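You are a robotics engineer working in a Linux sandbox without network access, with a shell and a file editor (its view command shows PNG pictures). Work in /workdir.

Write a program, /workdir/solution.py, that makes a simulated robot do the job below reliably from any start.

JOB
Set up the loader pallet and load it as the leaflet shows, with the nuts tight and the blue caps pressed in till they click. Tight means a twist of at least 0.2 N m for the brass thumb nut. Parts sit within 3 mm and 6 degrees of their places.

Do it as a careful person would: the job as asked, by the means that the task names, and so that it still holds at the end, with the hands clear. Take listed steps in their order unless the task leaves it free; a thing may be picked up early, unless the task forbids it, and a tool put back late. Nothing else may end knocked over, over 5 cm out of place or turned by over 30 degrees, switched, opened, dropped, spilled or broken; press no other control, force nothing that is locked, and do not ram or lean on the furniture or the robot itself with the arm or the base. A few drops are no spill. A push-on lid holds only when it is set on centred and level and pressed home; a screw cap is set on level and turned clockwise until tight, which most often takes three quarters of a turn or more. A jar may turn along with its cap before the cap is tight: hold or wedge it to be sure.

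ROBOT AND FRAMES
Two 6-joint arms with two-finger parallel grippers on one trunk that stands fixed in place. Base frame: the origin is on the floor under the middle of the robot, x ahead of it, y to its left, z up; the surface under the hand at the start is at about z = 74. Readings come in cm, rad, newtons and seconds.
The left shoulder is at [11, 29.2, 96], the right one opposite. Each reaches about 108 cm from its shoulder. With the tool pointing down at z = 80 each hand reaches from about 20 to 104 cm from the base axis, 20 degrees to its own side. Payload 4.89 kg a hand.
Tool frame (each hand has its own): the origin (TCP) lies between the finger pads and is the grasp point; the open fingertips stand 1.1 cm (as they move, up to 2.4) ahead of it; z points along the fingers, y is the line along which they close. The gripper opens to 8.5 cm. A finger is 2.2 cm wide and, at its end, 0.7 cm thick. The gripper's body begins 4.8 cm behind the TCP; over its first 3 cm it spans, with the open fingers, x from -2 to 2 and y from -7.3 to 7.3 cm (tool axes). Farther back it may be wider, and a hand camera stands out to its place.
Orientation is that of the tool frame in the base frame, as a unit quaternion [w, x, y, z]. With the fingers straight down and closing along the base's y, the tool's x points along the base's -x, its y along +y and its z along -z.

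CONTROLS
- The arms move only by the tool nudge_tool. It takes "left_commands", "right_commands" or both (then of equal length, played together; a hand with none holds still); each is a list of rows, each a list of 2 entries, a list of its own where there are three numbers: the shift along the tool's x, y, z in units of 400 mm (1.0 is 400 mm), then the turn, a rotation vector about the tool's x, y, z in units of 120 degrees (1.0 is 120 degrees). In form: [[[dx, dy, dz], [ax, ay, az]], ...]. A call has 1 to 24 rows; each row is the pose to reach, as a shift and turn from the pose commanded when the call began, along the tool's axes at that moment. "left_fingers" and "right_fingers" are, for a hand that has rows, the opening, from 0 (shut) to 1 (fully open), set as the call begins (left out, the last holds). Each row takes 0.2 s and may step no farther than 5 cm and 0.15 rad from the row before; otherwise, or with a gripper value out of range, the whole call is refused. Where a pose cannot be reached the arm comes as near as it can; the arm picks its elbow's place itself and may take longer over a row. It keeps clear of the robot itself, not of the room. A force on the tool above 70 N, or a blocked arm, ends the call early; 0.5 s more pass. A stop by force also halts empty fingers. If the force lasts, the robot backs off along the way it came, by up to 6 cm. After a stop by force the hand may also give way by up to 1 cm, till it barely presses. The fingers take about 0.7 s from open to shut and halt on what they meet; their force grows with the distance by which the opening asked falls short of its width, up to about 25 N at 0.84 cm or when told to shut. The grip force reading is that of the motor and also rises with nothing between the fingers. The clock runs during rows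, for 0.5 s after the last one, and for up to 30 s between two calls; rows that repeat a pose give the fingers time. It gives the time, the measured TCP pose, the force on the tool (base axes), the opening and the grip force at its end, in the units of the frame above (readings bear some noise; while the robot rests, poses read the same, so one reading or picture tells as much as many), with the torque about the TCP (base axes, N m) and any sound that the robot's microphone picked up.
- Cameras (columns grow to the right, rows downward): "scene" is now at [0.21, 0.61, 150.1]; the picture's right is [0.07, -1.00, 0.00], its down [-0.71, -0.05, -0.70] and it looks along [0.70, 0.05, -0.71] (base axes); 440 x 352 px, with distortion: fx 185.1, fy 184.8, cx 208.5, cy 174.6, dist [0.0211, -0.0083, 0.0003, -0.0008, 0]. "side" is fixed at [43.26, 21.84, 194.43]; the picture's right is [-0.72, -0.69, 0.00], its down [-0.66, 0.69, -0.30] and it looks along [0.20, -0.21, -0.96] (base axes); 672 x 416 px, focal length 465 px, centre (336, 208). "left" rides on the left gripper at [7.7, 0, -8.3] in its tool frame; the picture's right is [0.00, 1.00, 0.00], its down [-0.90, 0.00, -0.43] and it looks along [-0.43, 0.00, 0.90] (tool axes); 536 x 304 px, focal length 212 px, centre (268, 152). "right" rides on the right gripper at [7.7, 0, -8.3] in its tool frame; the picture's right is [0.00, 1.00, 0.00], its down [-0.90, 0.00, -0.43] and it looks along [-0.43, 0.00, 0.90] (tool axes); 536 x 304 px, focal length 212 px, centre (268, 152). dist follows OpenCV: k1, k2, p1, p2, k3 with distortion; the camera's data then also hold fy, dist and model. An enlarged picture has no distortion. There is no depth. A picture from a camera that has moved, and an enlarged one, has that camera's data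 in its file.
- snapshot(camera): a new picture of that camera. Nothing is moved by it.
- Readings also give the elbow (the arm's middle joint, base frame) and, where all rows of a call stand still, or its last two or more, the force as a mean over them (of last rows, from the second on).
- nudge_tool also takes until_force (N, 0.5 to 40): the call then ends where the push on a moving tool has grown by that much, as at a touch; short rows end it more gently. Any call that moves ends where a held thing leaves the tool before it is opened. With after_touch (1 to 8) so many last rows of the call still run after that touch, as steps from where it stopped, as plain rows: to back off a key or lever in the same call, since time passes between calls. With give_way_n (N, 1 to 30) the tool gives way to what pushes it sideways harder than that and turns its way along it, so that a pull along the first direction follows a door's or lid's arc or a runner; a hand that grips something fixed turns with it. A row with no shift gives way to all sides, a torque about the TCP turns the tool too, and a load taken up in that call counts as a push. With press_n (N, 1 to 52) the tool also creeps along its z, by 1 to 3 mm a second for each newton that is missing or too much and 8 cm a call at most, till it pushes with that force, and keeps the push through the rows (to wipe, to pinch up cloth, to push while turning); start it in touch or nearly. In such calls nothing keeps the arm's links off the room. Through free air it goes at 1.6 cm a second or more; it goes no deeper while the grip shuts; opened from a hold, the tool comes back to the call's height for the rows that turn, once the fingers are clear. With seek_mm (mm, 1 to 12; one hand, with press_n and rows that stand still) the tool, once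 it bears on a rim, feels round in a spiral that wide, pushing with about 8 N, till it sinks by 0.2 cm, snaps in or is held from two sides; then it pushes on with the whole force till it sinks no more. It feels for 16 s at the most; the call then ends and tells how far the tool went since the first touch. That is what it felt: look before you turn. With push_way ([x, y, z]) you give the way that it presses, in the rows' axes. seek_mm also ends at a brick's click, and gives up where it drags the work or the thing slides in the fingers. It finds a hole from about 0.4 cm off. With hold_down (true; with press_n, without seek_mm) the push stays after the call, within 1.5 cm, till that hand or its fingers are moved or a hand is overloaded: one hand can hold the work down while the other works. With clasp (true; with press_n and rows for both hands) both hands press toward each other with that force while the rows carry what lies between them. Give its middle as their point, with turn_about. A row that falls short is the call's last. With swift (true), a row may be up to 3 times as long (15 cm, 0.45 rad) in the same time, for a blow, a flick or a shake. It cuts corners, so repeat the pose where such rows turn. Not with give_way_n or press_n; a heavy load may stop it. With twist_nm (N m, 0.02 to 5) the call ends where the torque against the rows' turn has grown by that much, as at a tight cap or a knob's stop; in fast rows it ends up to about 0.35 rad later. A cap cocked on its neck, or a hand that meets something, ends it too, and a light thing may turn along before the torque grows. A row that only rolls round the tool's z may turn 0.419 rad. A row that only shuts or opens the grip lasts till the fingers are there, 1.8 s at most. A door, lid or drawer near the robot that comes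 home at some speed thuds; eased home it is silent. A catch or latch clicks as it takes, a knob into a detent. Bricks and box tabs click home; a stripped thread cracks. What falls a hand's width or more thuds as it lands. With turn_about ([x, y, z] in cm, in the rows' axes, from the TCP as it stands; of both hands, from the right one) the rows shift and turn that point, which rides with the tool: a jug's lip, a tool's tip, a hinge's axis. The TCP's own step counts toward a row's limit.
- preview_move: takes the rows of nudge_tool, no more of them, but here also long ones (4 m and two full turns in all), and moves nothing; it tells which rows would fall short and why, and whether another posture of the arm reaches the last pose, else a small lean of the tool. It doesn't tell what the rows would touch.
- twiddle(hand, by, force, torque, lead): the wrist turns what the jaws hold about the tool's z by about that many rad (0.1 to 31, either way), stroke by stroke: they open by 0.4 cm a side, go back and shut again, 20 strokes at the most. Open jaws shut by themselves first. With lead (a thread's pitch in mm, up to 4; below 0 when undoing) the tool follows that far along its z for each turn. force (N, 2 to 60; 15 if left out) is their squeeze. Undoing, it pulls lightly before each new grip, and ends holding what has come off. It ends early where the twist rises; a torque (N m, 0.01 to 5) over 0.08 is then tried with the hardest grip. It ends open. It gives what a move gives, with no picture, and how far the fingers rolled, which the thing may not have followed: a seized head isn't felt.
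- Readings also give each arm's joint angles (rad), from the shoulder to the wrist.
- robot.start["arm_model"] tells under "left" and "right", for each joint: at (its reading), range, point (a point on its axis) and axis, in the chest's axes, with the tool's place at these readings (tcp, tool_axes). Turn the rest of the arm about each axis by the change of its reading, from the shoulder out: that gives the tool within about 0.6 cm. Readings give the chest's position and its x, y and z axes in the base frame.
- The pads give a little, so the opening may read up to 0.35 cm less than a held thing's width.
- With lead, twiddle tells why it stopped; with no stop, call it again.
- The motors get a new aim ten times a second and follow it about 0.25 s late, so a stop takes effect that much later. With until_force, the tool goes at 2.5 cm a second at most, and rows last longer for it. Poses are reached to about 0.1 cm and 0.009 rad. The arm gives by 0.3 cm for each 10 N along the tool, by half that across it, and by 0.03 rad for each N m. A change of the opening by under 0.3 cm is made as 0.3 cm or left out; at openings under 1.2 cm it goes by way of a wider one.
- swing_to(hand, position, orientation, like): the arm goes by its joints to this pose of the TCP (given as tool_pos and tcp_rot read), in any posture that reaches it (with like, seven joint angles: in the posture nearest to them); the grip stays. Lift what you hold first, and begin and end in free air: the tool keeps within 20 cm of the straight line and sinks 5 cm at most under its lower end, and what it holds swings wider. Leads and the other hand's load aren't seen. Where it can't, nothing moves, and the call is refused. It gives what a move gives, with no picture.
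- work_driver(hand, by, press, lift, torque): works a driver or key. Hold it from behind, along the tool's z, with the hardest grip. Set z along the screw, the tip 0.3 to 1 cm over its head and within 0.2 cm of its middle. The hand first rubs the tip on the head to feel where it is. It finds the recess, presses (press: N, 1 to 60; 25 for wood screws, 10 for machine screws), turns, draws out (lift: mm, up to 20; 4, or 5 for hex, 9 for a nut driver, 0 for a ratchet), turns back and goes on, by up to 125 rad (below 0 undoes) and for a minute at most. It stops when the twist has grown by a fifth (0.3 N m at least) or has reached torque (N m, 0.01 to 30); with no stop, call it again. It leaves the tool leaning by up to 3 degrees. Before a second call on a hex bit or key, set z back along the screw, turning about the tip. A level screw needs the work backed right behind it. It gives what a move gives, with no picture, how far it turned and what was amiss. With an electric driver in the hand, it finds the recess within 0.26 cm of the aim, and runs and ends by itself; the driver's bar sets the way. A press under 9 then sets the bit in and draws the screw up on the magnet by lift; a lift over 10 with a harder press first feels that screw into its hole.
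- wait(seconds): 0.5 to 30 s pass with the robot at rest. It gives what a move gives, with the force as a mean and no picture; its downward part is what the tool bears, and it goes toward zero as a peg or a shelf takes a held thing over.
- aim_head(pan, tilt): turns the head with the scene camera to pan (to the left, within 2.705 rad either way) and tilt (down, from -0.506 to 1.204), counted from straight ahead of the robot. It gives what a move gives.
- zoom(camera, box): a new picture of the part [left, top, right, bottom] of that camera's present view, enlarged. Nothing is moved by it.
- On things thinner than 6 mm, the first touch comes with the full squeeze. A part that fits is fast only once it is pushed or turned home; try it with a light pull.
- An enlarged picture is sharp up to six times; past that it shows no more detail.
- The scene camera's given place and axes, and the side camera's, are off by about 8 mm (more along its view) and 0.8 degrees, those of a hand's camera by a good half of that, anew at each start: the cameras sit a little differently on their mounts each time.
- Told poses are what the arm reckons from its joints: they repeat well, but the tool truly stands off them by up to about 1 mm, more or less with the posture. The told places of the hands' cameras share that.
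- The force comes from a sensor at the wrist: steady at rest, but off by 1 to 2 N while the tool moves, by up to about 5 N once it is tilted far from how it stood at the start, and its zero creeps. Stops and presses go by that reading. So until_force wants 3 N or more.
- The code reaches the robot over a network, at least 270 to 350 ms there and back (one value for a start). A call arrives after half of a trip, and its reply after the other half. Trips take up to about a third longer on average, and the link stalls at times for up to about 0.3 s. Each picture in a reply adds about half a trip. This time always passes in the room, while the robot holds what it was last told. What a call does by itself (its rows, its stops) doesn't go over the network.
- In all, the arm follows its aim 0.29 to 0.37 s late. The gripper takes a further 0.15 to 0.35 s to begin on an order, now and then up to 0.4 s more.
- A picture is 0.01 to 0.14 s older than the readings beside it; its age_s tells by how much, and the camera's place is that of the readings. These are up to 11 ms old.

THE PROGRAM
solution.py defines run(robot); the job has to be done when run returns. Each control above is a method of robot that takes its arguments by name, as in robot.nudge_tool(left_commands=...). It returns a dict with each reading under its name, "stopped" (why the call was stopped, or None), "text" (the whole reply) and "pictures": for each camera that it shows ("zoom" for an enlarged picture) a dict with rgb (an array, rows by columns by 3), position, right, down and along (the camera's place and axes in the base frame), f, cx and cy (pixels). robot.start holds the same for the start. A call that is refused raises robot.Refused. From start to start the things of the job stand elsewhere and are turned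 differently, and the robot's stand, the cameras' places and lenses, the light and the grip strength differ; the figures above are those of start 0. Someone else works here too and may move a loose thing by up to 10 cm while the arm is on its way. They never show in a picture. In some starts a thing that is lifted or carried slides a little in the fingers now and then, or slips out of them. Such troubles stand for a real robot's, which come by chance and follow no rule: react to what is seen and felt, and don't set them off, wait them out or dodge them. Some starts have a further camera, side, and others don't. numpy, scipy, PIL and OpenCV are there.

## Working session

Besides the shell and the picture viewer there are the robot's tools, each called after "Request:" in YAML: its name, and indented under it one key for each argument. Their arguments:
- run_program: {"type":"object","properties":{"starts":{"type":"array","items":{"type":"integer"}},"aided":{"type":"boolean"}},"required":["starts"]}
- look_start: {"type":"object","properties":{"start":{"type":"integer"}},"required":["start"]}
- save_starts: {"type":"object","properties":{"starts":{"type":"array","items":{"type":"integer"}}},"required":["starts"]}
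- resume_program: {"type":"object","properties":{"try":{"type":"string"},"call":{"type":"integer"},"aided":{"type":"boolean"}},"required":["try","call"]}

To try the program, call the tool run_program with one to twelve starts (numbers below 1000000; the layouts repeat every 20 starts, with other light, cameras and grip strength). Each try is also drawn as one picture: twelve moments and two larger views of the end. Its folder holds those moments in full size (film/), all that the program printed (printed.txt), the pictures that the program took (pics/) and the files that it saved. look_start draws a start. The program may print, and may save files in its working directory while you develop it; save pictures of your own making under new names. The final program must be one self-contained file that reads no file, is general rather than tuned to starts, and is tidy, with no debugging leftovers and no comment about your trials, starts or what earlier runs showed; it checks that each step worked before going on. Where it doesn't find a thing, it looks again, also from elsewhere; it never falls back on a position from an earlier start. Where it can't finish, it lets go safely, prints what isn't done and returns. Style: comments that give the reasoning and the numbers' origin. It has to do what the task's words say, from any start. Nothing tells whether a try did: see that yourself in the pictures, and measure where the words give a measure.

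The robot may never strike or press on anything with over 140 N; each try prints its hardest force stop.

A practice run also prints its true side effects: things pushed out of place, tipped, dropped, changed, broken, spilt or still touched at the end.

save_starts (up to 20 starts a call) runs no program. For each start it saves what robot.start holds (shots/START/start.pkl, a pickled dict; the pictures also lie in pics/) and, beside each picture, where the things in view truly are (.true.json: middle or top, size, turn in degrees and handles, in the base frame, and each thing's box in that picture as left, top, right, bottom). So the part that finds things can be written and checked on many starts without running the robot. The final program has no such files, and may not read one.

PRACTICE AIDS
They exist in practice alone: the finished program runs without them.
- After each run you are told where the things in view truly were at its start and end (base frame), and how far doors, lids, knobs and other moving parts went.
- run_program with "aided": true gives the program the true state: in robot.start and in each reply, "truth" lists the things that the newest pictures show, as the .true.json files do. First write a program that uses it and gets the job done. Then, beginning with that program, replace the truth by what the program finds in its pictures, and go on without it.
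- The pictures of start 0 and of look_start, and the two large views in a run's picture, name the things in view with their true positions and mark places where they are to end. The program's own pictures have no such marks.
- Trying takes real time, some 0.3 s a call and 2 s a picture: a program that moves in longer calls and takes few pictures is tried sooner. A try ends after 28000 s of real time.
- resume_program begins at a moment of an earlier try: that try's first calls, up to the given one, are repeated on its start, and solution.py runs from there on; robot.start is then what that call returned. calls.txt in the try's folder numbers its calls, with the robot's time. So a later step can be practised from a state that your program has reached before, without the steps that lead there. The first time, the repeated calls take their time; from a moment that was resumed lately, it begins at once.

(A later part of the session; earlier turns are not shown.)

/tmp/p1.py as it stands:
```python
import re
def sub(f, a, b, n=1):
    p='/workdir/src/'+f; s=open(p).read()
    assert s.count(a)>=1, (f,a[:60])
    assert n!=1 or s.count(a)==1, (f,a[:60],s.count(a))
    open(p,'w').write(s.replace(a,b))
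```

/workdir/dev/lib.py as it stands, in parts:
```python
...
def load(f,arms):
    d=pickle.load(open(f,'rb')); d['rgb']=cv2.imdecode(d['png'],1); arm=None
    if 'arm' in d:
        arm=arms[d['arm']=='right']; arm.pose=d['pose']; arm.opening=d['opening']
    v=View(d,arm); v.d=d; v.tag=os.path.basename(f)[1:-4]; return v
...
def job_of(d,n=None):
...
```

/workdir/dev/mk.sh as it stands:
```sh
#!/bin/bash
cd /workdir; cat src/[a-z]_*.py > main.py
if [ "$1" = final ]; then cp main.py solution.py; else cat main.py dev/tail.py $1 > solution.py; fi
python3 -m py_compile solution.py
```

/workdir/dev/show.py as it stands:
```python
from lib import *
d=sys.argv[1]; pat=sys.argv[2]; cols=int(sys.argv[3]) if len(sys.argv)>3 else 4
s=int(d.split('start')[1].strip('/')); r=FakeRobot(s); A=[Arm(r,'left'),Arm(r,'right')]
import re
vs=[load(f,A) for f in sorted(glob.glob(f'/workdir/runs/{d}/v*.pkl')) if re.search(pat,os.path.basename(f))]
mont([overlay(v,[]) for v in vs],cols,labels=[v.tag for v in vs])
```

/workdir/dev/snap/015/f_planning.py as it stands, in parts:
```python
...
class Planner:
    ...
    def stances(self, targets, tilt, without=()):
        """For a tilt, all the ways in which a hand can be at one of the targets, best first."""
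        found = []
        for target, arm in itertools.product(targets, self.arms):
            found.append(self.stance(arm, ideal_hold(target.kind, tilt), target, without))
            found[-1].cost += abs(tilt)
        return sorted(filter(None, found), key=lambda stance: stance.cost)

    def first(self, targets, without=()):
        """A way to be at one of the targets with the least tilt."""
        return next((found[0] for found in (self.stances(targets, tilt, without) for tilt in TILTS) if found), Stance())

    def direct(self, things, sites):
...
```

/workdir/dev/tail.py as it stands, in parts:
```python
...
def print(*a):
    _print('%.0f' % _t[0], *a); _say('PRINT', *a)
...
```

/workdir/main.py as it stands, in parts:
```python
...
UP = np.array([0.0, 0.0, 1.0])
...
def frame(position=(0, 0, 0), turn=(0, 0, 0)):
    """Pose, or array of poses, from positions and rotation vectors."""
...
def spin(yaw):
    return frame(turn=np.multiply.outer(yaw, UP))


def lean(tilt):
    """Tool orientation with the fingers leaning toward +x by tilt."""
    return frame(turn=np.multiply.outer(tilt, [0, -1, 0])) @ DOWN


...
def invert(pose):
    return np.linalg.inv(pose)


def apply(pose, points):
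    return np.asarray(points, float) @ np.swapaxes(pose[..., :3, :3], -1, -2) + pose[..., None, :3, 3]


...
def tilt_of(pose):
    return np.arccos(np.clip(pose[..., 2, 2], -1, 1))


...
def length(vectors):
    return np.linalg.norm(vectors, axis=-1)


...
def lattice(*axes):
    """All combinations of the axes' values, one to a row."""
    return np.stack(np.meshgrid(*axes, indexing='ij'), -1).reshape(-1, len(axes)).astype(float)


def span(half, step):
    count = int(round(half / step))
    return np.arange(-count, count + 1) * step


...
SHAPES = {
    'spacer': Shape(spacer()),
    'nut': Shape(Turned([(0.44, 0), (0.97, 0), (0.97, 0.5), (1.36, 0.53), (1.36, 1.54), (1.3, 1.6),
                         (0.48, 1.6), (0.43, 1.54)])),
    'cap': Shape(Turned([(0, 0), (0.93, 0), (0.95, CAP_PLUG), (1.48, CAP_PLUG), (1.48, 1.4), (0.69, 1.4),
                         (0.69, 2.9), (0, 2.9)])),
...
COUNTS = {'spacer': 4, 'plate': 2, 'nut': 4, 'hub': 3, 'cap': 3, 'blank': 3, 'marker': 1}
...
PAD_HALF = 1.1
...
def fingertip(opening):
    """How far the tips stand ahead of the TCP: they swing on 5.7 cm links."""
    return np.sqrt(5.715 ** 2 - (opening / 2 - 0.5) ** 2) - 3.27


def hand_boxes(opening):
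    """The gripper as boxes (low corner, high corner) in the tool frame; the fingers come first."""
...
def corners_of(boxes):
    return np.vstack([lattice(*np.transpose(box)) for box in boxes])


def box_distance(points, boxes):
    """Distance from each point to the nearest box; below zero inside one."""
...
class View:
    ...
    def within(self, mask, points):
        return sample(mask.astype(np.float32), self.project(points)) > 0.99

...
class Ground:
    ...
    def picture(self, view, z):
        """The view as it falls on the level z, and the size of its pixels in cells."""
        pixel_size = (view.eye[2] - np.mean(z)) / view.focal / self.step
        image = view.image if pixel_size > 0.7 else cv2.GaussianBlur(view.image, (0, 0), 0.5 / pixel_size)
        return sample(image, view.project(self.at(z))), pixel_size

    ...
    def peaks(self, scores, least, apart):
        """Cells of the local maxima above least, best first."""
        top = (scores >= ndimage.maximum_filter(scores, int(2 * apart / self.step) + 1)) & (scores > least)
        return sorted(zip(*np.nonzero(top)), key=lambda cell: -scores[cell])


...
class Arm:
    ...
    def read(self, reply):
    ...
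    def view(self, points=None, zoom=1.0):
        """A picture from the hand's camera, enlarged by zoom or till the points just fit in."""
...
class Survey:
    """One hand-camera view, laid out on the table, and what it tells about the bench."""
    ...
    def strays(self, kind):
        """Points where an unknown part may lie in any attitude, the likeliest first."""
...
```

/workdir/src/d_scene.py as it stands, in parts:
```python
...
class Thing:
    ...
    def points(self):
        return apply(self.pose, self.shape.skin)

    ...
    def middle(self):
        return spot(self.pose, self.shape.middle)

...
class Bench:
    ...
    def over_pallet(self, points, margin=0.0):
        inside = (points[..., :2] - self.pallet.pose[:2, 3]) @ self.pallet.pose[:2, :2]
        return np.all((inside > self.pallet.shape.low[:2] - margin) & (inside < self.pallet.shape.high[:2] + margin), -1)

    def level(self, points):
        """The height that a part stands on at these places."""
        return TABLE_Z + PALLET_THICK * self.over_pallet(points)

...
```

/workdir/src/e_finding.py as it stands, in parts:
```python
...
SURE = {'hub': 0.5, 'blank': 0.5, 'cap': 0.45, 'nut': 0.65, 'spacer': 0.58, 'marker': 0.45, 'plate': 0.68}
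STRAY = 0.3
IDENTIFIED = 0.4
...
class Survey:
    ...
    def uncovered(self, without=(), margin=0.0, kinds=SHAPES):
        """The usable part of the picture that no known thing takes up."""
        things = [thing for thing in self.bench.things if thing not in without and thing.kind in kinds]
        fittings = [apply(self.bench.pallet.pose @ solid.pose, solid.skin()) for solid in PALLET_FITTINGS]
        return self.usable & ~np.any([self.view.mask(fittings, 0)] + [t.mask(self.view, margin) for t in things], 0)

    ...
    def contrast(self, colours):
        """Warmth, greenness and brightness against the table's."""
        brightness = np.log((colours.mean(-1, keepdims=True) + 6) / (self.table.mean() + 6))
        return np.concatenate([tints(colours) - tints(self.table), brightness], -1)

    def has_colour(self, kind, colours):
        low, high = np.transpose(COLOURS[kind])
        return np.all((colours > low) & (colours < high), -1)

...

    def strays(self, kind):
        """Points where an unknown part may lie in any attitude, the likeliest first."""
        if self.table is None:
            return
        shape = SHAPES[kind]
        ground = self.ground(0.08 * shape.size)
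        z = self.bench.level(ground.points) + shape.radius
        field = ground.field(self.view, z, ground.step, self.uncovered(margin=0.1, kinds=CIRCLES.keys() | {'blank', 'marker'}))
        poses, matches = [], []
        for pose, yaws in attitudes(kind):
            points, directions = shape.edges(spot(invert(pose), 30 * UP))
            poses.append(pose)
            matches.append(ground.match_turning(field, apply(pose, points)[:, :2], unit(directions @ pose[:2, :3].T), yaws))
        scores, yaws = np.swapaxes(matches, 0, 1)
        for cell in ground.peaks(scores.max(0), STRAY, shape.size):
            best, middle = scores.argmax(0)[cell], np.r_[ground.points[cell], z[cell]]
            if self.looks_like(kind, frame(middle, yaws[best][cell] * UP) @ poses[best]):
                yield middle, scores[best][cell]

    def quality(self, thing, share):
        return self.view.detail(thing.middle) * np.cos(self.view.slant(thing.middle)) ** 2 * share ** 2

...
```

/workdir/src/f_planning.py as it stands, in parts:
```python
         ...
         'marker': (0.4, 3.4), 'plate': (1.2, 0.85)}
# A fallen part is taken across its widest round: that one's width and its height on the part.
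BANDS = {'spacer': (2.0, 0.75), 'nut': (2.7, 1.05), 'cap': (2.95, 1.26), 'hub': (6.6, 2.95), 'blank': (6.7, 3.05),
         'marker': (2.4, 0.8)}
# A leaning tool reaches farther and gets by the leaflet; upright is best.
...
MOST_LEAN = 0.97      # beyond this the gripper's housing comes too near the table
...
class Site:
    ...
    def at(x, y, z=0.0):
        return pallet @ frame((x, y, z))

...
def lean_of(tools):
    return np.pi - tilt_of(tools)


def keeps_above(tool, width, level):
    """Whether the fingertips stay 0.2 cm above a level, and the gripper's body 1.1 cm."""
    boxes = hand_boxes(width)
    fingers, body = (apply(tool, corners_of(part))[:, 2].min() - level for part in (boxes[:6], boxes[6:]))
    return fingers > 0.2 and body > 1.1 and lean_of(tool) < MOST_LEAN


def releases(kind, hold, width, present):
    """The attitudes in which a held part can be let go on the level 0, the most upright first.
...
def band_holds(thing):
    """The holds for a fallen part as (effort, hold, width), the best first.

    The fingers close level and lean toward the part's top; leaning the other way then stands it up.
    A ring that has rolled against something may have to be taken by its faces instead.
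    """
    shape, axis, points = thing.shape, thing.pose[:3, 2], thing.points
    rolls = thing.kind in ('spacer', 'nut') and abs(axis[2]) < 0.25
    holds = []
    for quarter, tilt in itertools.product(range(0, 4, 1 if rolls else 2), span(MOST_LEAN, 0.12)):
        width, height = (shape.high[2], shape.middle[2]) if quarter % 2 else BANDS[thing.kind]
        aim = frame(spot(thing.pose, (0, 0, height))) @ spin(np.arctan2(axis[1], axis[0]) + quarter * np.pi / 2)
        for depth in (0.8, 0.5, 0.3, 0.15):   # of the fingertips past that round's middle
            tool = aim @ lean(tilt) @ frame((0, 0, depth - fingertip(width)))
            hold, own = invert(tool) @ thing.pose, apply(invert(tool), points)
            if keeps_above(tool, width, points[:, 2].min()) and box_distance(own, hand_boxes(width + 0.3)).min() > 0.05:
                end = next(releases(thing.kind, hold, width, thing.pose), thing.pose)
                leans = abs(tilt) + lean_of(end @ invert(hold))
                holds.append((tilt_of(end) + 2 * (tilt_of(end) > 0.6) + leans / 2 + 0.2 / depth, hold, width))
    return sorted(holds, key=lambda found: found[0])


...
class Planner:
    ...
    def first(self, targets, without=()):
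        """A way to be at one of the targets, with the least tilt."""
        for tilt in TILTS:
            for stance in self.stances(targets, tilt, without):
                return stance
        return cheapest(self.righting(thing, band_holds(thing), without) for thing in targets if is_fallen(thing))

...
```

```bash
cd /workdir; cat > /tmp/e.py <<'E'
exec(open('/tmp/p1.py').read())
sub('f_planning.py','''# A fallen part is taken across its widest round: that one's width and its height on the part.
BANDS = {'spacer': (2.0, 0.75), 'nut': (2.7, 1.05), 'cap': (2.95, 1.26), 'hub': (6.6, 2.95), 'blank': (6.7, 3.05),
         'marker': (2.4, 0.8)}''','''# A fallen part is taken across its widest band: that one's width, and from where to where it runs on the part.
BANDS = {'spacer': (2.0, 0.1, 1.4), 'nut': (2.7, 0.55, 1.5), 'cap': (2.95, 1.12, 1.4), 'hub': (6.6, 2.6, 3.3),
         'blank': (6.7, 2.65, 3.5), 'marker': (2.4, 0.3, 1.5)}''')
s=open('/workdir/src/f_planning.py').read()
a=s.index("    holds = []\n    for quarter"); b=s.index("    return sorted(holds")
s=s[:a]+'''    tips = lattice(span(0.9, 0.3), [0], np.arange(0, 1.3, 0.2))    # where the fingertips may be from the band's middle
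    holds = []
    for quarter, tilt in itertools.product(range(0, 4, 1 if rolls else 2), span(MOST_LEAN, 0.12)):
        width, *ends = (shape.high[2], shape.middle[2], shape.middle[2]) if quarter % 2 else BANDS[thing.kind]
        band = apply(thing.pose, np.outer(np.linspace(*ends, 5), UP))
        aim = frame(band[2]) @ spin(np.arctan2(axis[1], axis[0]) + quarter * np.pi / 2) @ lean(tilt)
        # The bite is how far inside the pads' border the band lies, on average.
        x, _, z = np.moveaxis(tips[:, None] - apply(invert(aim), band), -1, 0)
        bites = np.clip(np.minimum(PAD_HALF - np.abs(x), z), 0, 0.7).mean(1)
        for index in np.argsort(-bites, kind='stable')[:np.sum(bites > 0.15)]:
            tool = aim @ frame(tips[index] - fingertip(width) * UP)
            hold, own = invert(tool) @ thing.pose, apply(invert(tool), points)
            if keeps_above(tool, width, points[:, 2].min()) and box_distance(own, hand_boxes(width + 0.3)).min() > 0.05:
                end = next(releases(thing.kind, hold, width, thing.pose), thing.pose)
                leans = abs(tilt) + lean_of(end @ invert(hold))
                holds.append((tilt_of(end) + 2 * (tilt_of(end) > 0.6) + leans / 2 + 0.2 / bites[index], hold, width))
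'''+s[b:]
open('/workdir/src/f_planning.py','w').write(s)
E
python3 /tmp/e.py; dev/mk.sh; cd dev; export OMP_NUM_THREADS=1
(timeout 550 python3 t22.py 015_start20 1 > /tmp/h1.txt 2>&1 &) ; timeout 550 python3 t22.py 015_start37 2 > /tmp/h2.txt 2>&1; sleep 10; cat /tmp/h?.txt
```

```text
spacer 90 4s [l spacer w2.0 lean 14 tip 0.27 -> tilt 29 lean 48 at [ 71. -27.]]
nut 180 7s [l nut w2.7 lean 48 tip 0.29 -> tilt 105 lean 27 at [ 71. -27.]] [r nut w2.7 lean 41 tip 0.27 -> tilt 29 lean 35 at [75. 28.]]
nut 90 7s [l nut w2.7 lean 21 tip 0.31 -> tilt 20 lean 49 at [ 73. -30.]]
nut 110 3s [l nut w2.7 lean 48 tip 0.23 -> tilt 29 lean 33 at [ 73. -29.]]
cap 180 11s [r cap w3.0 lean 41 tip 0.46 -> tilt 90 lean 49 at [75. 27.]] [l cap w3.0 lean 28 tip 0.30 -> tilt 10 lean 54 at [73. 35.]]
cap 115 3s [r cap w3.0 lean 41 tip 0.72 -> tilt 20 lean 54 at [75. 28.]]
cap 68 3s [r cap w3.0 lean 14 tip 0.51 -> tilt 0 lean 54 at [ 73. -30.]]
cap 122 8s [r cap w3.0 lean 7 tip 0.46 -> tilt 66 lean 49 at [75. 27.]] [l cap w3.0 lean 14 tip 0.49 -> tilt 0 lean 52 at [57.  8.]]
hub 180 16s [r hub w6.6 lean 41 tip 2.77 -> tilt 90 lean 49 at [74. 28.]] [l hub w6.6 lean 34 tip 1.69 -> tilt 0 lean 56 at [82. 56.]]
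hub 112 14s [r hub w6.6 lean 0 tip 2.39 -> tilt 66 lean 46 at [72. 30.]] [l hub w6.6 lean 48 tip 1.91 -> tilt 0 lean 18 at [82. 56.]]
hub 70 5s [r hub w6.6 lean 21 tip 1.71 -> tilt 0 lean 49 at [74. 32.]]
blank 180 16s [l blank w6.7 lean 41 tip 2.60 -> tilt 90 lean 49 at [74. 35.]] [l blank w6.7 lean 34 tip 1.74 -> tilt 0 lean 56 at [ 74. -32.]]
blank 113 8s [l blank w6.7 lean 48 tip 1.63 -> tilt 10 lean 55 at [ 74. -31.]]
blank 70 5s [l blank w6.7 lean 55 tip 1.69 -> tilt 0 lean 15 at [ 73. -30.]]
marker 90 2s [r marker w2.4 lean 21 tip 0.32 -> tilt 20 lean 49 at [ 73. -31.]]
marker 78 3s [r marker w2.4 lean 7 tip 0.58 -> tilt 20 lean 51 at [ 73. -31.]]
spacer 90 4s [l spacer w2.0 lean 14 tip 0.27 -> tilt 29 lean 48 at [ 71. -32.]]
nut 180 14s [l nut w2.7 lean 48 tip 0.29 -> tilt 105 lean 27 at [69. 45.]] [l nut w2.7 lean 55 tip 0.20 -> tilt 20 lean 30 at [90. 26.]]
nut 90 7s [l nut w2.7 lean 14 tip 0.25 -> tilt 29 lean 48 at [91. 26.]]
nut 110 12s [l nut w2.7 lean 7 tip 0.73 -> tilt 66 lean 51 at [91.  2.]] [r nut w2.7 lean 21 tip 0.28 -> tilt 0 lean 45 at [ 91. -30.]]
cap 180 17s [r cap w3.0 lean 48 tip 0.42 -> tilt 90 lean 42 at [ 91. -29.]] [r cap w3.0 lean 28 tip 0.44 -> tilt 20 lean 42 at [ 99. -34.]]
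cap 115 16s [r cap w3.0 lean 0 tip 0.60 -> tilt 66 lean 49 at [ 92. -27.]] [r cap w3.0 lean 14 tip 0.49 -> tilt 0 lean 52 at [68. 18.]]
cap 68 7s [r cap w3.0 lean 48 tip 0.20 -> tilt 0 lean 20 at [89.  5.]]
cap 122 12s [r cap w3.0 lean 14 tip 0.32 -> tilt 66 lean 42 at [ 92. -27.]] [r cap w3.0 lean 55 tip 0.29 -> tilt 0 lean 11 at [68. 18.]]
hub 180 24s [r hub w6.6 lean 55 tip 2.66 -> tilt 90 lean 35 at [ 92. -35.]] [r hub w6.6 lean 48 tip 1.68 -> tilt 0 lean 42 at [ 97. -43.]]
hub 112 8s [r hub w6.6 lean 55 tip 1.71 -> tilt 10 lean 49 at [ 91. -32.]]
hub 70 12s [r hub w6.6 lean 21 tip 1.90 -> tilt 0 lean 49 at [ 94. -35.]]
blank 180 16s [l blank w6.7 lean 41 tip 2.60 -> tilt 90 lean 49 at [74. 51.]] [l blank w6.7 lean 41 tip 1.72 -> tilt 0 lean 49 at [94. 27.]]
blank 113 9s [l blank w6.7 lean 48 tip 1.76 -> tilt 10 lean 57 at [ 92. -15.]]
blank 70 9s [l blank w6.7 lean 28 tip 1.71 -> tilt 0 lean 42 at [ 91. -12.]]
marker 90 2s [r marker w2.4 lean 21 tip 0.32 -> tilt 20 lean 49 at [ 90. -30.]]
marker 78 2s [r marker w2.4 lean 7 tip 0.58 -> tilt 20 lean 51 at [ 91. -30.]]
```

```bash
cd /workdir; cat > /tmp/e.py <<'E'
exec(open('/tmp/p1.py').read())
sub('f_planning.py','''        for index in np.argsort(-bites, kind='stable')[:np.sum(bites > 0.15)]:
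            tool = aim @ frame(tips[index] - fingertip(width) * UP)
            hold, own = invert(tool) @ thing.pose, apply(invert(tool), points)
            if keeps_above(tool, width, points[:, 2].min()) and box_distance(own, hand_boxes(width + 0.3)).min() > 0.05:
                end = next(releases(thing.kind, hold, width, thing.pose), thing.pose)
                leans = abs(tilt) + lean_of(end @ invert(hold))
                holds.append((tilt_of(end) + 2 * (tilt_of(end) > 0.6) + leans / 2 + 0.2 / bites[index], hold, width))
''','''        found = []
        for index in np.argsort(-bites, kind='stable')[:min(np.sum(bites > 0.15), 25)]:
            tool = aim @ frame(tips[index] - fingertip(width) * UP)
            hold, own = invert(tool) @ thing.pose, apply(invert(tool), points)
            if keeps_above(tool, width, points[:, 2].min()) and box_distance(own, hand_boxes(width + 0.3)).min() > 0.05:
                end = next(releases(thing.kind, hold, width, thing.pose), thing.pose)
                leans = tilt ** 2 + lean_of(end @ invert(hold)) ** 2
                found.append((tilt_of(end) + 2 * (tilt_of(end) > 0.6) + 0.6 * leans + 0.15 / bites[index], hold, width))
        holds += sorted(found, key=lambda each: each[0])[:1]
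''')
sub('f_planning.py',"return sorted(holds, key=lambda found: found[0])","return sorted(holds, key=lambda each: each[0])")
E
python3 /tmp/e.py; dev/mk.sh; cd dev; export OMP_NUM_THREADS=1
(timeout 550 python3 t22.py 015_start20 1 > /tmp/h1.txt 2>&1 &) ; timeout 550 python3 t22.py 015_start37 2 > /tmp/h2.txt 2>&1; sleep 5; cat /tmp/h?.txt
```

```text
spacer 90 2s [l spacer w2.0 lean 14 tip 0.27 -> tilt 29 lean 48 at [ 71. -27.]]
nut 180 1s STUCK holds 0
nut 90 4s [l nut w2.7 lean 28 tip 0.32 -> tilt 29 lean 34 at [ 73. -29.]]
nut 110 2s [l nut w2.7 lean 48 tip 0.23 -> tilt 29 lean 33 at [ 73. -29.]]
cap 180 9s [r cap w3.0 lean 41 tip 0.46 -> tilt 90 lean 49 at [75. 27.]] [l cap w3.0 lean 41 tip 0.30 -> tilt 10 lean 39 at [ 73. -29.]]
cap 115 3s [r cap w3.0 lean 41 tip 0.22 -> tilt 20 lean 54 at [75. 28.]]
cap 68 2s [r cap w3.0 lean 28 tip 0.24 -> tilt 0 lean 40 at [75. 28.]]
cap 122 7s [r cap w3.0 lean 28 tip 0.52 -> tilt 66 lean 29 at [75. 27.]] [l cap w3.0 lean 28 tip 0.23 -> tilt 0 lean 38 at [73. 35.]]
hub 180 11s [r hub w6.6 lean 48 tip 2.76 -> tilt 90 lean 42 at [74. 28.]] [l hub w6.6 lean 41 tip 1.82 -> tilt 0 lean 49 at [82. 56.]]
hub 112 9s [r hub w6.6 lean 14 tip 2.15 -> tilt 66 lean 32 at [72. 30.]] [l hub w6.6 lean 34 tip 1.86 -> tilt 0 lean 32 at [82. 56.]]
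hub 70 3s [r hub w6.6 lean 34 tip 1.77 -> tilt 0 lean 36 at [74. 32.]]
blank 180 13s [l blank w6.7 lean 48 tip 2.74 -> tilt 90 lean 42 at [78. 32.]] [l blank w6.7 lean 34 tip 1.90 -> tilt 0 lean 56 at [ 74. -32.]]
blank 113 7s [l blank w6.7 lean 48 tip 1.76 -> tilt 10 lean 55 at [ 74. -31.]]
blank 70 3s [l blank w6.7 lean 34 tip 1.67 -> tilt 0 lean 36 at [74. 32.]]
marker 90 1s [r marker w2.4 lean 34 tip 0.23 -> tilt 20 lean 36 at [ 73. -31.]]
marker 78 1s [r marker w2.4 lean 21 tip 0.29 -> tilt 20 lean 37 at [ 73. -31.]]
spacer 90 2s [l spacer w2.0 lean 14 tip 0.27 -> tilt 29 lean 48 at [ 71. -32.]]
nut 180 1s STUCK holds 0
nut 90 5s [l nut w2.7 lean 14 tip 0.25 -> tilt 29 lean 48 at [91. 26.]]
nut 110 15s [l nut w2.7 lean 14 tip 0.49 -> tilt 90 lean 34 at [91. 26.]] [l nut w2.7 lean 21 tip 0.31 -> tilt 29 lean 42 at [69. 46.]]
cap 180 14s [r cap w3.0 lean 48 tip 0.42 -> tilt 90 lean 42 at [ 91. -29.]] [r cap w3.0 lean 34 tip 0.36 -> tilt 20 lean 36 at [100. -33.]]
cap 115 11s [r cap w3.0 lean 21 tip 0.55 -> tilt 66 lean 28 at [ 92. -27.]] [r cap w3.0 lean 28 tip 0.23 -> tilt 0 lean 38 at [68. 18.]]
cap 68 11s [r cap w3.0 lean 28 tip 0.24 -> tilt 0 lean 40 at [89.  5.]]
cap 122 12s [r cap w3.0 lean 28 tip 0.25 -> tilt 66 lean 29 at [ 92. -27.]] [r cap w3.0 lean 28 tip 0.23 -> tilt 0 lean 38 at [68. 18.]]
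hub 180 26s [r hub w6.6 lean 41 tip 2.77 -> tilt 90 lean 49 at [ 92. -30.]] [r hub w6.6 lean 28 tip 1.90 -> tilt 10 lean 53 at [ 68. -50.]]
hub 112 15s [r hub w6.6 lean 41 tip 1.71 -> tilt 20 lean 52 at [ 91. -31.]]
hub 70 11s [r hub w6.6 lean 34 tip 1.77 -> tilt 0 lean 36 at [ 94. -35.]]
blank 180 11s [l blank w6.7 lean 48 tip 2.74 -> tilt 90 lean 42 at [74. 51.]] [l blank w6.7 lean 41 tip 1.87 -> tilt 0 lean 49 at [94. 27.]]
blank 113 6s [l blank w6.7 lean 41 tip 1.77 -> tilt 20 lean 52 at [93. 26.]]
blank 70 7s [l blank w6.7 lean 28 tip 1.71 -> tilt 0 lean 42 at [ 91. -12.]]
marker 90 1s [r marker w2.4 lean 34 tip 0.23 -> tilt 20 lean 36 at [ 91. -32.]]
marker 78 2s [r marker w2.4 lean 21 tip 0.29 -> tilt 20 lean 37 at [ 91. -32.]]
```

```bash
cd /workdir/dev; cat > t23.py <<'E'
from lib import *
# strays on saved look views: false positives, and the inverted nut of start 20
for d in sys.argv[1:]:
    J=job_of(d); B=J.bench
    fs=sorted(glob.glob(f'/workdir/runs/{d}/v0[0-3]*_look.pkl'))[1::2]
    for f in fs[::2]:
        v=load(f,J.arms); S=Survey(v,B); line=[]
        t=time.time()
        for kind in ('spacer','nut','cap','hub','blank','marker'):
            line.append(kind+' '+' '.join('%.2f(%.0f,%.0f)'%(s,*p[:2]) for p,s in itertools.islice(S.strays(kind),3)))
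        print(d,v.tag,'%.0fs'%(time.time()-t),' | '.join(line),flush=True)
E
export OMP_NUM_THREADS=1
(timeout 400 python3 t23.py 015_start20 015_start24 > /tmp/h1.txt 2>&1 &) ; timeout 400 python3 t23.py 015_start37 015_start38 > /tmp/h2.txt 2>&1; sleep 5; cat /tmp/h?.txt
```

```text
015_start20 011_look 21s spacer 0.74(69,1) 0.74(69,7) 0.73(69,5) | nut 0.75(59,14) 0.73(69,-5) 0.72(60,22) | cap  | hub 0.49(64,-19) 0.48(68,-13) 0.44(50,15) | blank 0.34(68,12) 0.32(80,-10) | marker 
015_start20 015_look 15s spacer 0.70(61,36) 0.65(62,50) 0.61(63,40) | nut 0.61(59,38) 0.55(61,36) 0.52(65,41) | cap  | hub 0.52(66,53) 0.45(64,44) 0.45(62,40) | blank 0.35(63,64) 0.30(54,54) | marker 
015_start20 019_look 20s spacer 0.69(89,8) 0.51(106,13) 0.51(72,32) | nut 0.72(89,8) 0.69(89,4) 0.68(89,5) | cap  | hub 0.42(78,21) 0.36(105,21) 0.34(105,14) | blank 0.38(90,12) 0.37(87,39) 0.35(90,7) | marker 
015_start20 032_look 22s spacer 0.60(68,-8) 0.55(91,-2) 0.53(84,-20) | nut 0.74(89,-5) 0.73(89,-3) 0.44(86,-20) | cap 0.36(80,-24) | hub 0.42(90,-6) 0.38(78,-25) 0.37(98,-13) | blank 0.42(80,-17) 0.36(90,-10) | marker 
015_start20 036_look 16s spacer 0.71(63,-24) 0.63(59,-29) 0.61(52,-38) | nut 0.63(59,-29) 0.59(52,-35) 0.56(63,-37) | cap  | hub 0.56(54,-30) 0.52(63,-30) 0.44(73,-63) | blank 0.54(62,-30) 0.49(54,-31) | marker 
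015_start24 011_look 14s spacer 0.77(54,2) 0.75(54,-0) 0.74(54,-3) | nut 0.73(54,1) 0.71(54,-10) 0.71(54,-3) | cap  | hub 0.53(50,-19) 0.53(58,11) 0.52(47,-14) | blank  | marker 
015_start24 015_look 13s spacer 0.55(70,38) 0.52(42,35) 0.52(51,57) | nut 0.46(71,37) 0.42(67,36) 0.39(69,37) | cap  | hub 0.43(54,24) 0.39(47,58) 0.37(53,55) | blank 0.35(68,35) 0.32(48,58) 0.30(49,44) | marker 
015_start24 019_look 15s spacer 0.55(74,-1) 0.54(82,30) 0.53(76,-6) | nut 0.72(74,3) 0.56(71,13) 0.54(67,13) | cap  | hub 0.45(75,7) 0.42(71,14) 0.40(77,36) | blank 0.34(70,30) | marker 
015_start24 032_look 22s spacer 0.72(74,-11) 0.55(53,-21) 0.52(61,-30) | nut 0.63(74,-11) 0.48(72,-25) 0.45(57,-25) | cap  | hub 0.39(75,-43) 0.37(91,-27) 0.34(80,-48) | blank 0.40(64,-22) 0.35(75,-15) 0.35(56,-20) | marker 
015_start37 011_look 15s spacer 0.74(64,-4) 0.74(60,-16) 0.73(64,-2) | nut 0.78(55,-15) 0.73(53,-23) 0.73(64,1) | cap  | hub 0.57(53,-22) 0.56(59,7) 0.53(63,-14) | blank 0.31(69,-18) | marker 
015_start37 015_look 15s spacer 0.61(60,30) 0.56(64,28) 0.55(82,36) | nut 0.66(60,31) 0.61(63,29) 0.50(78,31) | cap  | hub 0.42(61,29) 0.37(69,49) 0.37(46,41) | blank 0.31(57,58) 0.31(49,48) | marker 
015_start37 019_look 17s spacer 0.70(84,3) 0.69(84,1) 0.56(70,22) | nut 0.74(84,3) 0.54(97,18) 0.53(81,13) | cap  | hub 0.38(69,26) 0.37(92,29) 0.36(74,30) | blank 0.35(77,18) 0.35(85,3) | marker 
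015_start37 032_look 19s spacer 0.59(84,-11) 0.56(86,-14) 0.53(79,-37) | nut 0.49(85,-19) 0.49(85,-21) 0.48(85,-14) | cap  | hub 0.38(71,-29) 0.37(76,-34) 0.37(94,-21) | blank 0.39(74,-22) 0.35(85,-21) | marker 
015_start37 036_look 12s spacer 0.57(54,-37) 0.56(73,-54) 0.56(47,-42) | nut 0.67(54,-37) 0.59(47,-33) 0.58(46,-35) | cap 0.34(55,-48) | hub 0.42(64,-68) 0.39(53,-33) 0.38(48,-45) | blank  | marker 
015_start38 011_look 16s spacer 0.75(54,5) 0.75(54,2) 0.72(54,-6) | nut 0.72(54,6) 0.70(54,-5) 0.70(44,-12) | cap  | hub 0.55(50,-15) 0.52(44,11) 0.50(49,16) | blank 0.33(62,-10) | marker 
015_start38 015_look 15s spacer 0.63(49,34) 0.59(51,30) 0.53(37,44) | nut 0.67(49,34) 0.58(52,32) 0.49(64,30) | cap  | hub 0.37(36,45) 0.37(64,50) 0.37(69,45) | blank 0.33(48,64) 0.31(63,29) | marker 
015_start38 019_look 18s spacer 0.59(74,4) 0.55(87,12) 0.54(73,17) | nut 0.74(74,8) 0.68(74,5) 0.56(75,11) | cap  | hub 0.37(79,39) 0.37(61,32) 0.36(89,22) | blank 0.38(75,12) 0.36(71,18) 0.35(75,8) | marker 
015_start38 032_look 17s spacer 0.72(74,-6) 0.57(57,-20) 0.55(53,-16) | nut 0.63(74,-6) 0.47(63,-20) 0.45(75,-12) | cap 0.38(62,-24) 0.37(68,-25) | hub 0.47(70,-20) 0.38(81,-43) 0.37(69,-32) | blank 0.36(75,-10) 0.35(75,-16) 0.34(71,-7) | marker 
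015_start38 036_look 12s spacer 0.65(43,-26) 0.56(44,-34) 0.54(48,-32) | nut 0.65(43,-26) 0.62(45,-34) 0.59(37,-29) | cap  | hub 0.49(47,-29) 0.43(55,-63) 0.36(43,-57) | blank  | marker 
```

```bash
cd /workdir/dev; ls ../runs/015_start20 | grep '^v06'; python3 show.py 015_start20 'v0(11|15|19|32|62|63)' 2
```

```text
v060_place.pkl
v061_pick.pkl
v062_look.pkl
v063_look.pkl
v064_pick.pkl
v065_place.pkl
v066_place.pkl
v067_pick.pkl
v068_place.pkl
v069_place.pkl
```

View /tmp/a.png

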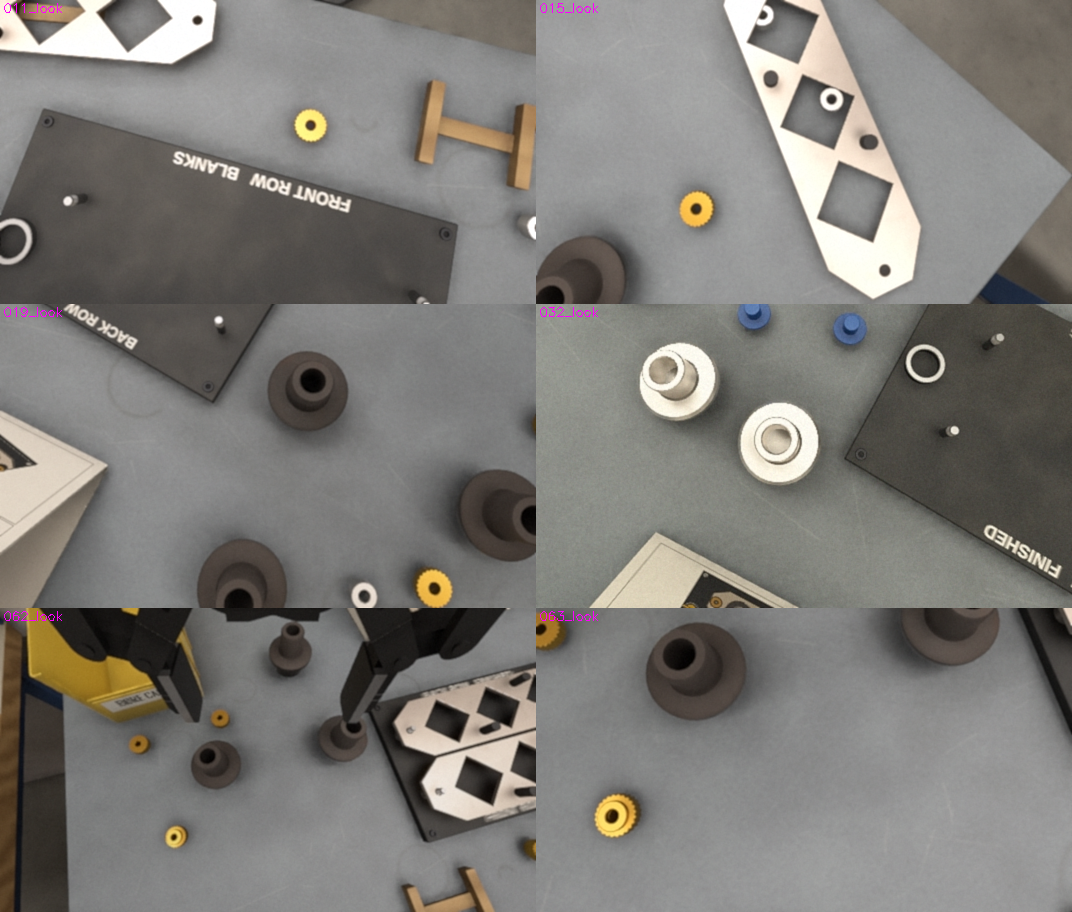

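```bash
cd /workdir; cat > /tmp/e.py <<'E'
exec(open('/tmp/p1.py').read())
s=open('/workdir/src/e_finding.py').read()
a=s.index("    def strays(self, kind):"); b=s.index("    def quality(self")
s=s[:a]+'''    def strays(self, kind):
        """Points where an unknown patch of a part's colour and size lies, the likeliest first."""
        if self.table is None:
            return []
        shape, ground = SHAPES[kind], self.ground(0.12)
        points = ground.at(0) + (self.bench.level(ground.points) + 0.8 * shape.radius)[..., None] * UP
        colours = self.contrast(ground.picture(self.view, points[..., 2])[0])
        warmth, green, brightness = np.moveaxis(colours, -1, 0)
        table = (np.abs(warmth) < 0.13) & (brightness > -0.6) & (brightness < 0.17)
        pallet = self.bench.over_pallet(points, 1.5) & (np.abs(warmth) < 0.09) & (brightness < 0)
        wood = (warmth > 0.35) & (green < 0.12)
        # A part may have come to lie on a plate, but steel doesn't show there.
        kinds = COUNTS.keys() - ({'plate'} if kind not in ('spacer', 'hub') else set())
        unknown = self.view.within(self.uncovered(margin=0.2, kinds=kinds), points)
        patches = ndimage.binary_opening(unknown & self.has_colour(kind, colours) & ~(table | pallet | wood), np.ones((3, 3)))
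        inner, outer = (ndimage.gaussian_filter(1.0 * patches, k * shape.size / ground.step) for k in (0.6, 1.2))
        return [(points[cell], (inner - outer)[cell]) for cell in ground.peaks(inner - outer, STRAY, shape.size)]

'''+s[b:]
s=s.replace("STRAY = 0.3","STRAY = 0.06")
open('/workdir/src/e_finding.py','w').write(s)
sub('f_planning.py','''        found = []
        for index in np.argsort(-bites, kind='stable')[:min(np.sum(bites > 0.15), 25)]:
            tool = aim @ frame(tips[index] - fingertip(width) * UP)
            hold, own''','''        tools, found = aim @ frame(tips - fingertip(width) * UP), []
        bites *= keeps_above(tools, width, points[:, 2].min())
        for index in np.argsort(-bites, kind='stable')[:min(np.sum(bites > 0.15), 12)]:
            hold = invert(tools[index]) @ thing.pose
            XX''')
s=open('/workdir/src/f_planning.py').read()
a=s.index("            XX"); b=s.index("                end = next(")
s=s[:a]+"            if box_distance(apply(hold, shape.skin), hand_boxes(width + 0.3)).min() > 0.05:\n"+s[b:]
open('/workdir/src/f_planning.py','w').write(s)
sub('f_planning.py','''def keeps_above(tool, width, level):''','''def keeps_above(tools, width, level):''')
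sub('f_planning.py','''    fingers, body = (apply(tool, corners_of(part))[:, 2].min() - level for part in (boxes[:6], boxes[6:]))
    return fingers > 0.2 and body > 1.1 and lean_of(tool) < MOST_LEAN''','''    fingers, body = (apply(tools, corners_of(part))[..., 2].min(-1) - level for part in (boxes[:6], boxes[6:]))
    return (fingers > 0.2) & (body > 1.1) & (lean_of(tools) < MOST_LEAN)''')
E
python3 /tmp/e.py; dev/mk.sh; cd dev; export OMP_NUM_THREADS=1
(timeout 550 python3 t22.py 015_start20 1 > /tmp/h1.txt 2>&1 &) ; timeout 400 python3 t23.py 015_start20 015_start24 015_start37 015_start38 > /tmp/h2.txt 2>&1; sleep 15; cat /tmp/h?.txt
```

```text
spacer 90 3s [l spacer w2.0 lean 14 tip 0.27 -> tilt 29 lean 48 at [ 71. -27.]]
nut 180 4s [l nut w2.7 lean 48 tip 0.29 -> tilt 105 lean 27 at [ 71. -27.]] [r nut w2.7 lean 41 tip 0.27 -> tilt 29 lean 35 at [75. 28.]]
nut 90 4s [l nut w2.7 lean 28 tip 0.32 -> tilt 29 lean 34 at [ 73. -29.]]
nut 110 2s [l nut w2.7 lean 48 tip 0.23 -> tilt 29 lean 33 at [ 73. -29.]]
cap 180 5s [r cap w3.0 lean 41 tip 0.46 -> tilt 90 lean 49 at [75. 27.]] [l cap w3.0 lean 41 tip 0.30 -> tilt 10 lean 39 at [ 73. -29.]]
cap 115 2s [r cap w3.0 lean 48 tip 0.22 -> tilt 20 lean 47 at [ 73. -30.]]
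cap 68 1s [r cap w3.0 lean 28 tip 0.24 -> tilt 0 lean 40 at [75. 28.]]
cap 122 4s [r cap w3.0 lean 28 tip 0.52 -> tilt 66 lean 29 at [75. 27.]] [l cap w3.0 lean 28 tip 0.23 -> tilt 0 lean 38 at [73. 35.]]
015_start20 011_look 1s spacer 0.25(51,14) 0.25(51,11) 0.25(51,9) | nut 0.41(63,-24) 0.37(60,-18) 0.25(51,14) | cap  | hub 0.15(52,12) | blank 0.24(50,19) | marker 
015_start20 015_look 1s spacer 0.34(59,66) 0.32(51,45) 0.31(51,62) | nut 0.37(61,66) 0.35(56,66) 0.34(62,34) | cap 0.42(64,66) | hub 0.19(51,46) | blank 0.33(48,52) 0.31(60,66) | marker 
015_start20 019_look 1s spacer 0.32(105,12) 0.31(110,12) 0.22(89,2) | nut 0.38(110,12) 0.15(89,8) 0.14(89,3) | cap  | hub 0.26(107,13) | blank  | marker 
015_start20 032_look 1s spacer 0.24(89,-3) | nut 0.24(71,-10) 0.20(89,-6) 0.19(89,-3) | cap  | hub  | blank 0.23(73,-10) | marker 
015_start20 036_look 0s spacer 0.30(51,-37) 0.29(52,-39) 0.09(52,-25) | nut 0.31(65,-31) 0.30(64,-27) 0.29(51,-35) | cap  | hub  | blank 0.28(51,-28) 0.10(72,-64) 0.08(62,-28) | marker 
015_start24 011_look 0s spacer 0.30(50,-0) 0.30(51,3) 0.29(51,-7) | nut 0.40(43,-25) 0.37(44,-9) 0.36(49,-25) | cap  | hub 0.32(50,-4) | blank 0.08(42,12) 0.06(44,-23) | marker 
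015_start24 015_look 1s spacer 0.32(36,40) 0.31(36,56) 0.31(44,61) | nut 0.35(46,61) 0.32(43,61) 0.32(36,41) | cap 0.33(48,61) | hub 0.12(44,61) 0.09(37,41) | blank 0.33(33,47) 0.26(46,61) | marker 
015_start24 019_look 1s spacer 0.15(74,3) 0.08(74,-0) | nut 0.07(74,3) | cap  | hub  | blank  | marker 
015_start24 032_look 1s spacer 0.26(73,-11) | nut 0.28(57,-22) 0.25(55,-20) 0.21(73,-11) | cap  | hub  | blank 0.31(59,-22) | marker 
015_start24 036_look 0s spacer 0.39(36,-42) | nut 0.37(49,-29) 0.34(37,-42) 0.31(42,-30) | cap  | hub  | blank 0.26(36,-33) 0.10(58,-69) 0.09(48,-69) | marker 
015_start37 011_look 0s spacer 0.25(64,-9) 0.21(64,-4) 0.18(64,0) | nut 0.41(50,-26) 0.37(56,2) 0.36(62,17) | cap  | hub  | blank  | marker 
015_start37 015_look 1s spacer 0.33(54,61) 0.32(46,40) 0.31(46,56) | nut 0.37(56,61) 0.34(53,61) 0.32(46,41) | cap 0.34(58,61) | hub 0.25(46,43) | blank 0.38(43,49) 0.30(55,61) | marker 
015_start37 019_look 1s spacer 0.26(99,17) 0.24(84,3) 0.19(95,17) | nut 0.18(98,17) 0.16(86,38) 0.11(84,3) | cap  | hub  | blank  | marker 
015_start37 032_look 1s spacer 0.09(84,-11) | nut 0.29(66,-22) 0.09(71,-18) | cap  | hub  | blank 0.07(67,-22) | marker 
015_start37 036_look 0s spacer 0.34(47,-42) | nut 0.30(47,-41) 0.29(54,-34) 0.28(55,-31) | cap  | hub  | blank 0.22(46,-34) 0.12(65,-69) | marker 
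015_start38 011_look 0s spacer 0.37(48,0) 0.24(54,-2) 0.23(54,-4) | nut 0.41(42,-21) 0.32(47,12) 0.31(46,8) | cap  | hub 0.13(48,-0) | blank 0.08(44,20) | marker 
015_start38 015_look 1s spacer 0.33(44,66) 0.30(41,66) 0.27(36,45) | nut 0.37(46,66) 0.29(43,66) 0.24(35,61) | cap 0.40(49,66) | hub 0.07(37,46) | blank 0.34(33,52) 0.30(45,66) | marker 
015_start38 019_look 1s spacer 0.32(93,11) 0.31(90,11) | nut 0.39(92,10) | cap  | hub 0.21(91,11) | blank  | marker 
015_start38 032_look 1s spacer 0.21(74,-5) | nut  | cap  | hub  | blank  | marker 
015_start38 036_look 0s spacer  | nut 0.34(48,-24) 0.32(48,-28) 0.31(42,-29) | cap  | hub  | blank 0.26(36,-28) 0.12(57,-64) 0.08(49,-64) | marker 
```

```bash
cd /workdir; cat > /tmp/e.py <<'E'
exec(open('/tmp/p1.py').read())
s=open('/workdir/src/e_finding.py').read()
a=s.index("        patches = ndimage.binary_opening(unknown"); b=s.index("    def quality(self")
s=s[:a]+'''        plates = self.view.within(~self.uncovered(margin=0.2, kinds=['plate']), points) & (green < 0.1) & (warmth > -0.35)
        # Opening by 0.6 cm takes off the pallet's lettering and the known things' fringes.
        labels, count = ndimage.label(ndimage.binary_opening(unknown & ~(table | pallet | wood | plates), np.ones((5, 5))))
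        border = ndimage.binary_dilation(~self.view.within(self.usable, points), iterations=2)
        found = []
        for patch in (labels == n + 1 for n in range(count)):
            extent = 2 * length(points[patch] - points[patch].mean(0)).max()
            share = patch.sum() * ground.step ** 2 / (2 * shape.size) ** 2
            if share > 0.1 and extent < 3.5 * shape.size and not border[patch].any() and self.has_colour(kind, np.median(colours[patch], 0)):
                found.append((points[patch].mean(0), share))
        return sorted(found, key=lambda each: -each[1])

'''+s[b:]
open('/workdir/src/e_finding.py','w').write(s)
E
python3 /tmp/e.py; dev/mk.sh; cd dev; export OMP_NUM_THREADS=1
timeout 400 python3 t23.py 015_start20 015_start24 015_start37 015_start38 015_start21 015_start28
```

```text
015_start20 011_look 1s spacer 0.55(51,20) 0.36(48,21) 0.30(51,14) | nut 0.28(52,20) 0.24(49,21) 0.14(52,15) | cap  | hub  | blank  | marker 
015_start20 015_look 1s spacer  | nut  | cap  | hub  | blank  | marker 
015_start20 019_look 1s spacer  | nut  | cap  | hub  | blank  | marker 
015_start20 032_look 1s spacer 0.18(89,-3) 0.17(89,-5) 0.15(89,-3) | nut 0.35(71,-9) 0.19(89,-5) | cap  | hub  | blank  | marker 
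015_start20 036_look 1s spacer 0.16(52,-37) | nut 0.11(52,-37) | cap  | hub  | blank  | marker 
015_start24 011_look 1s spacer 0.35(51,3) 0.23(54,-10) | nut 0.39(44,-24) 0.30(44,-17) 0.12(54,-10) | cap  | hub 0.47(50,-4) | blank  | marker 
015_start24 015_look 1s spacer  | nut  | cap  | hub  | blank  | marker 
015_start24 019_look 1s spacer  | nut  | cap  | hub  | blank  | marker 
015_start24 032_look 1s spacer 0.15(74,-10) | nut  | cap  | hub  | blank 0.46(59,-21) | marker 
015_start24 036_look 0s spacer  | nut 0.11(45,-39) | cap  | hub  | blank  | marker 
015_start37 011_look 0s spacer 0.22(64,-10) | nut 0.12(58,17) | cap  | hub  | blank  | marker 
015_start37 015_look 1s spacer  | nut  | cap  | hub  | blank  | marker 
015_start37 019_look 1s spacer  | nut  | cap  | hub  | blank  | marker 
015_start37 032_look 1s spacer  | nut 0.20(65,-22) | cap  | hub  | blank  | marker 
015_start37 036_look 0s spacer  | nut 0.39(53,-37) | cap  | hub  | blank  | marker 
015_start38 011_look 0s spacer 0.64(48,0) 0.23(54,-2) 0.11(55,3) | nut 0.37(44,21) 0.11(54,-4) | cap  | hub  | blank  | marker 
015_start38 015_look 1s spacer 0.53(35,57) 0.49(33,55) 0.44(33,58) | nut 0.32(35,52) 0.24(35,56) 0.16(34,54) | cap  | hub  | blank  | marker 
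015_start38 019_look 1s spacer  | nut  | cap  | hub  | blank  | marker 
015_start38 032_look 1s spacer 0.15(74,-5) | nut  | cap  | hub  | blank  | marker 
015_start38 036_look 1s spacer  | nut  | cap  | hub  | blank  | marker 
015_start21 011_look 0s spacer 0.16(59,-10) | nut 0.45(55,14) 0.14(52,13) | cap  | hub  | blank  | marker 
015_start21 015_look 1s spacer  | nut  | cap  | hub  | blank  | marker 
015_start21 019_look 1s spacer  | nut  | cap  | hub  | blank  | marker 
015_start21 032_look 1s spacer 0.15(79,-10) | nut  | cap  | hub  | blank  | marker 
015_start21 036_look 1s spacer  | nut 0.25(42,-40) | cap  | hub  | blank  | marker 
015_start28 011_look 0s spacer 0.17(69,-12) 0.11(69,-3) | nut  | cap  | hub  | blank  | marker 
015_start28 015_look 1s spacer 0.65(51,50) 0.60(51,45) 0.23(49,44) | nut 0.38(51,50) 0.28(51,45) 0.11(51,43) | cap  | hub  | blank  | marker 
015_start28 019_look 1s spacer  | nut  | cap  | hub  | blank  | marker 
015_start28 032_look 1s spacer 0.11(88,-15) | nut 0.12(72,-21) | cap  | hub  | blank  | marker 
015_start28 036_look 0s spacer  | nut  | cap  | hub  | blank  | marker 
```

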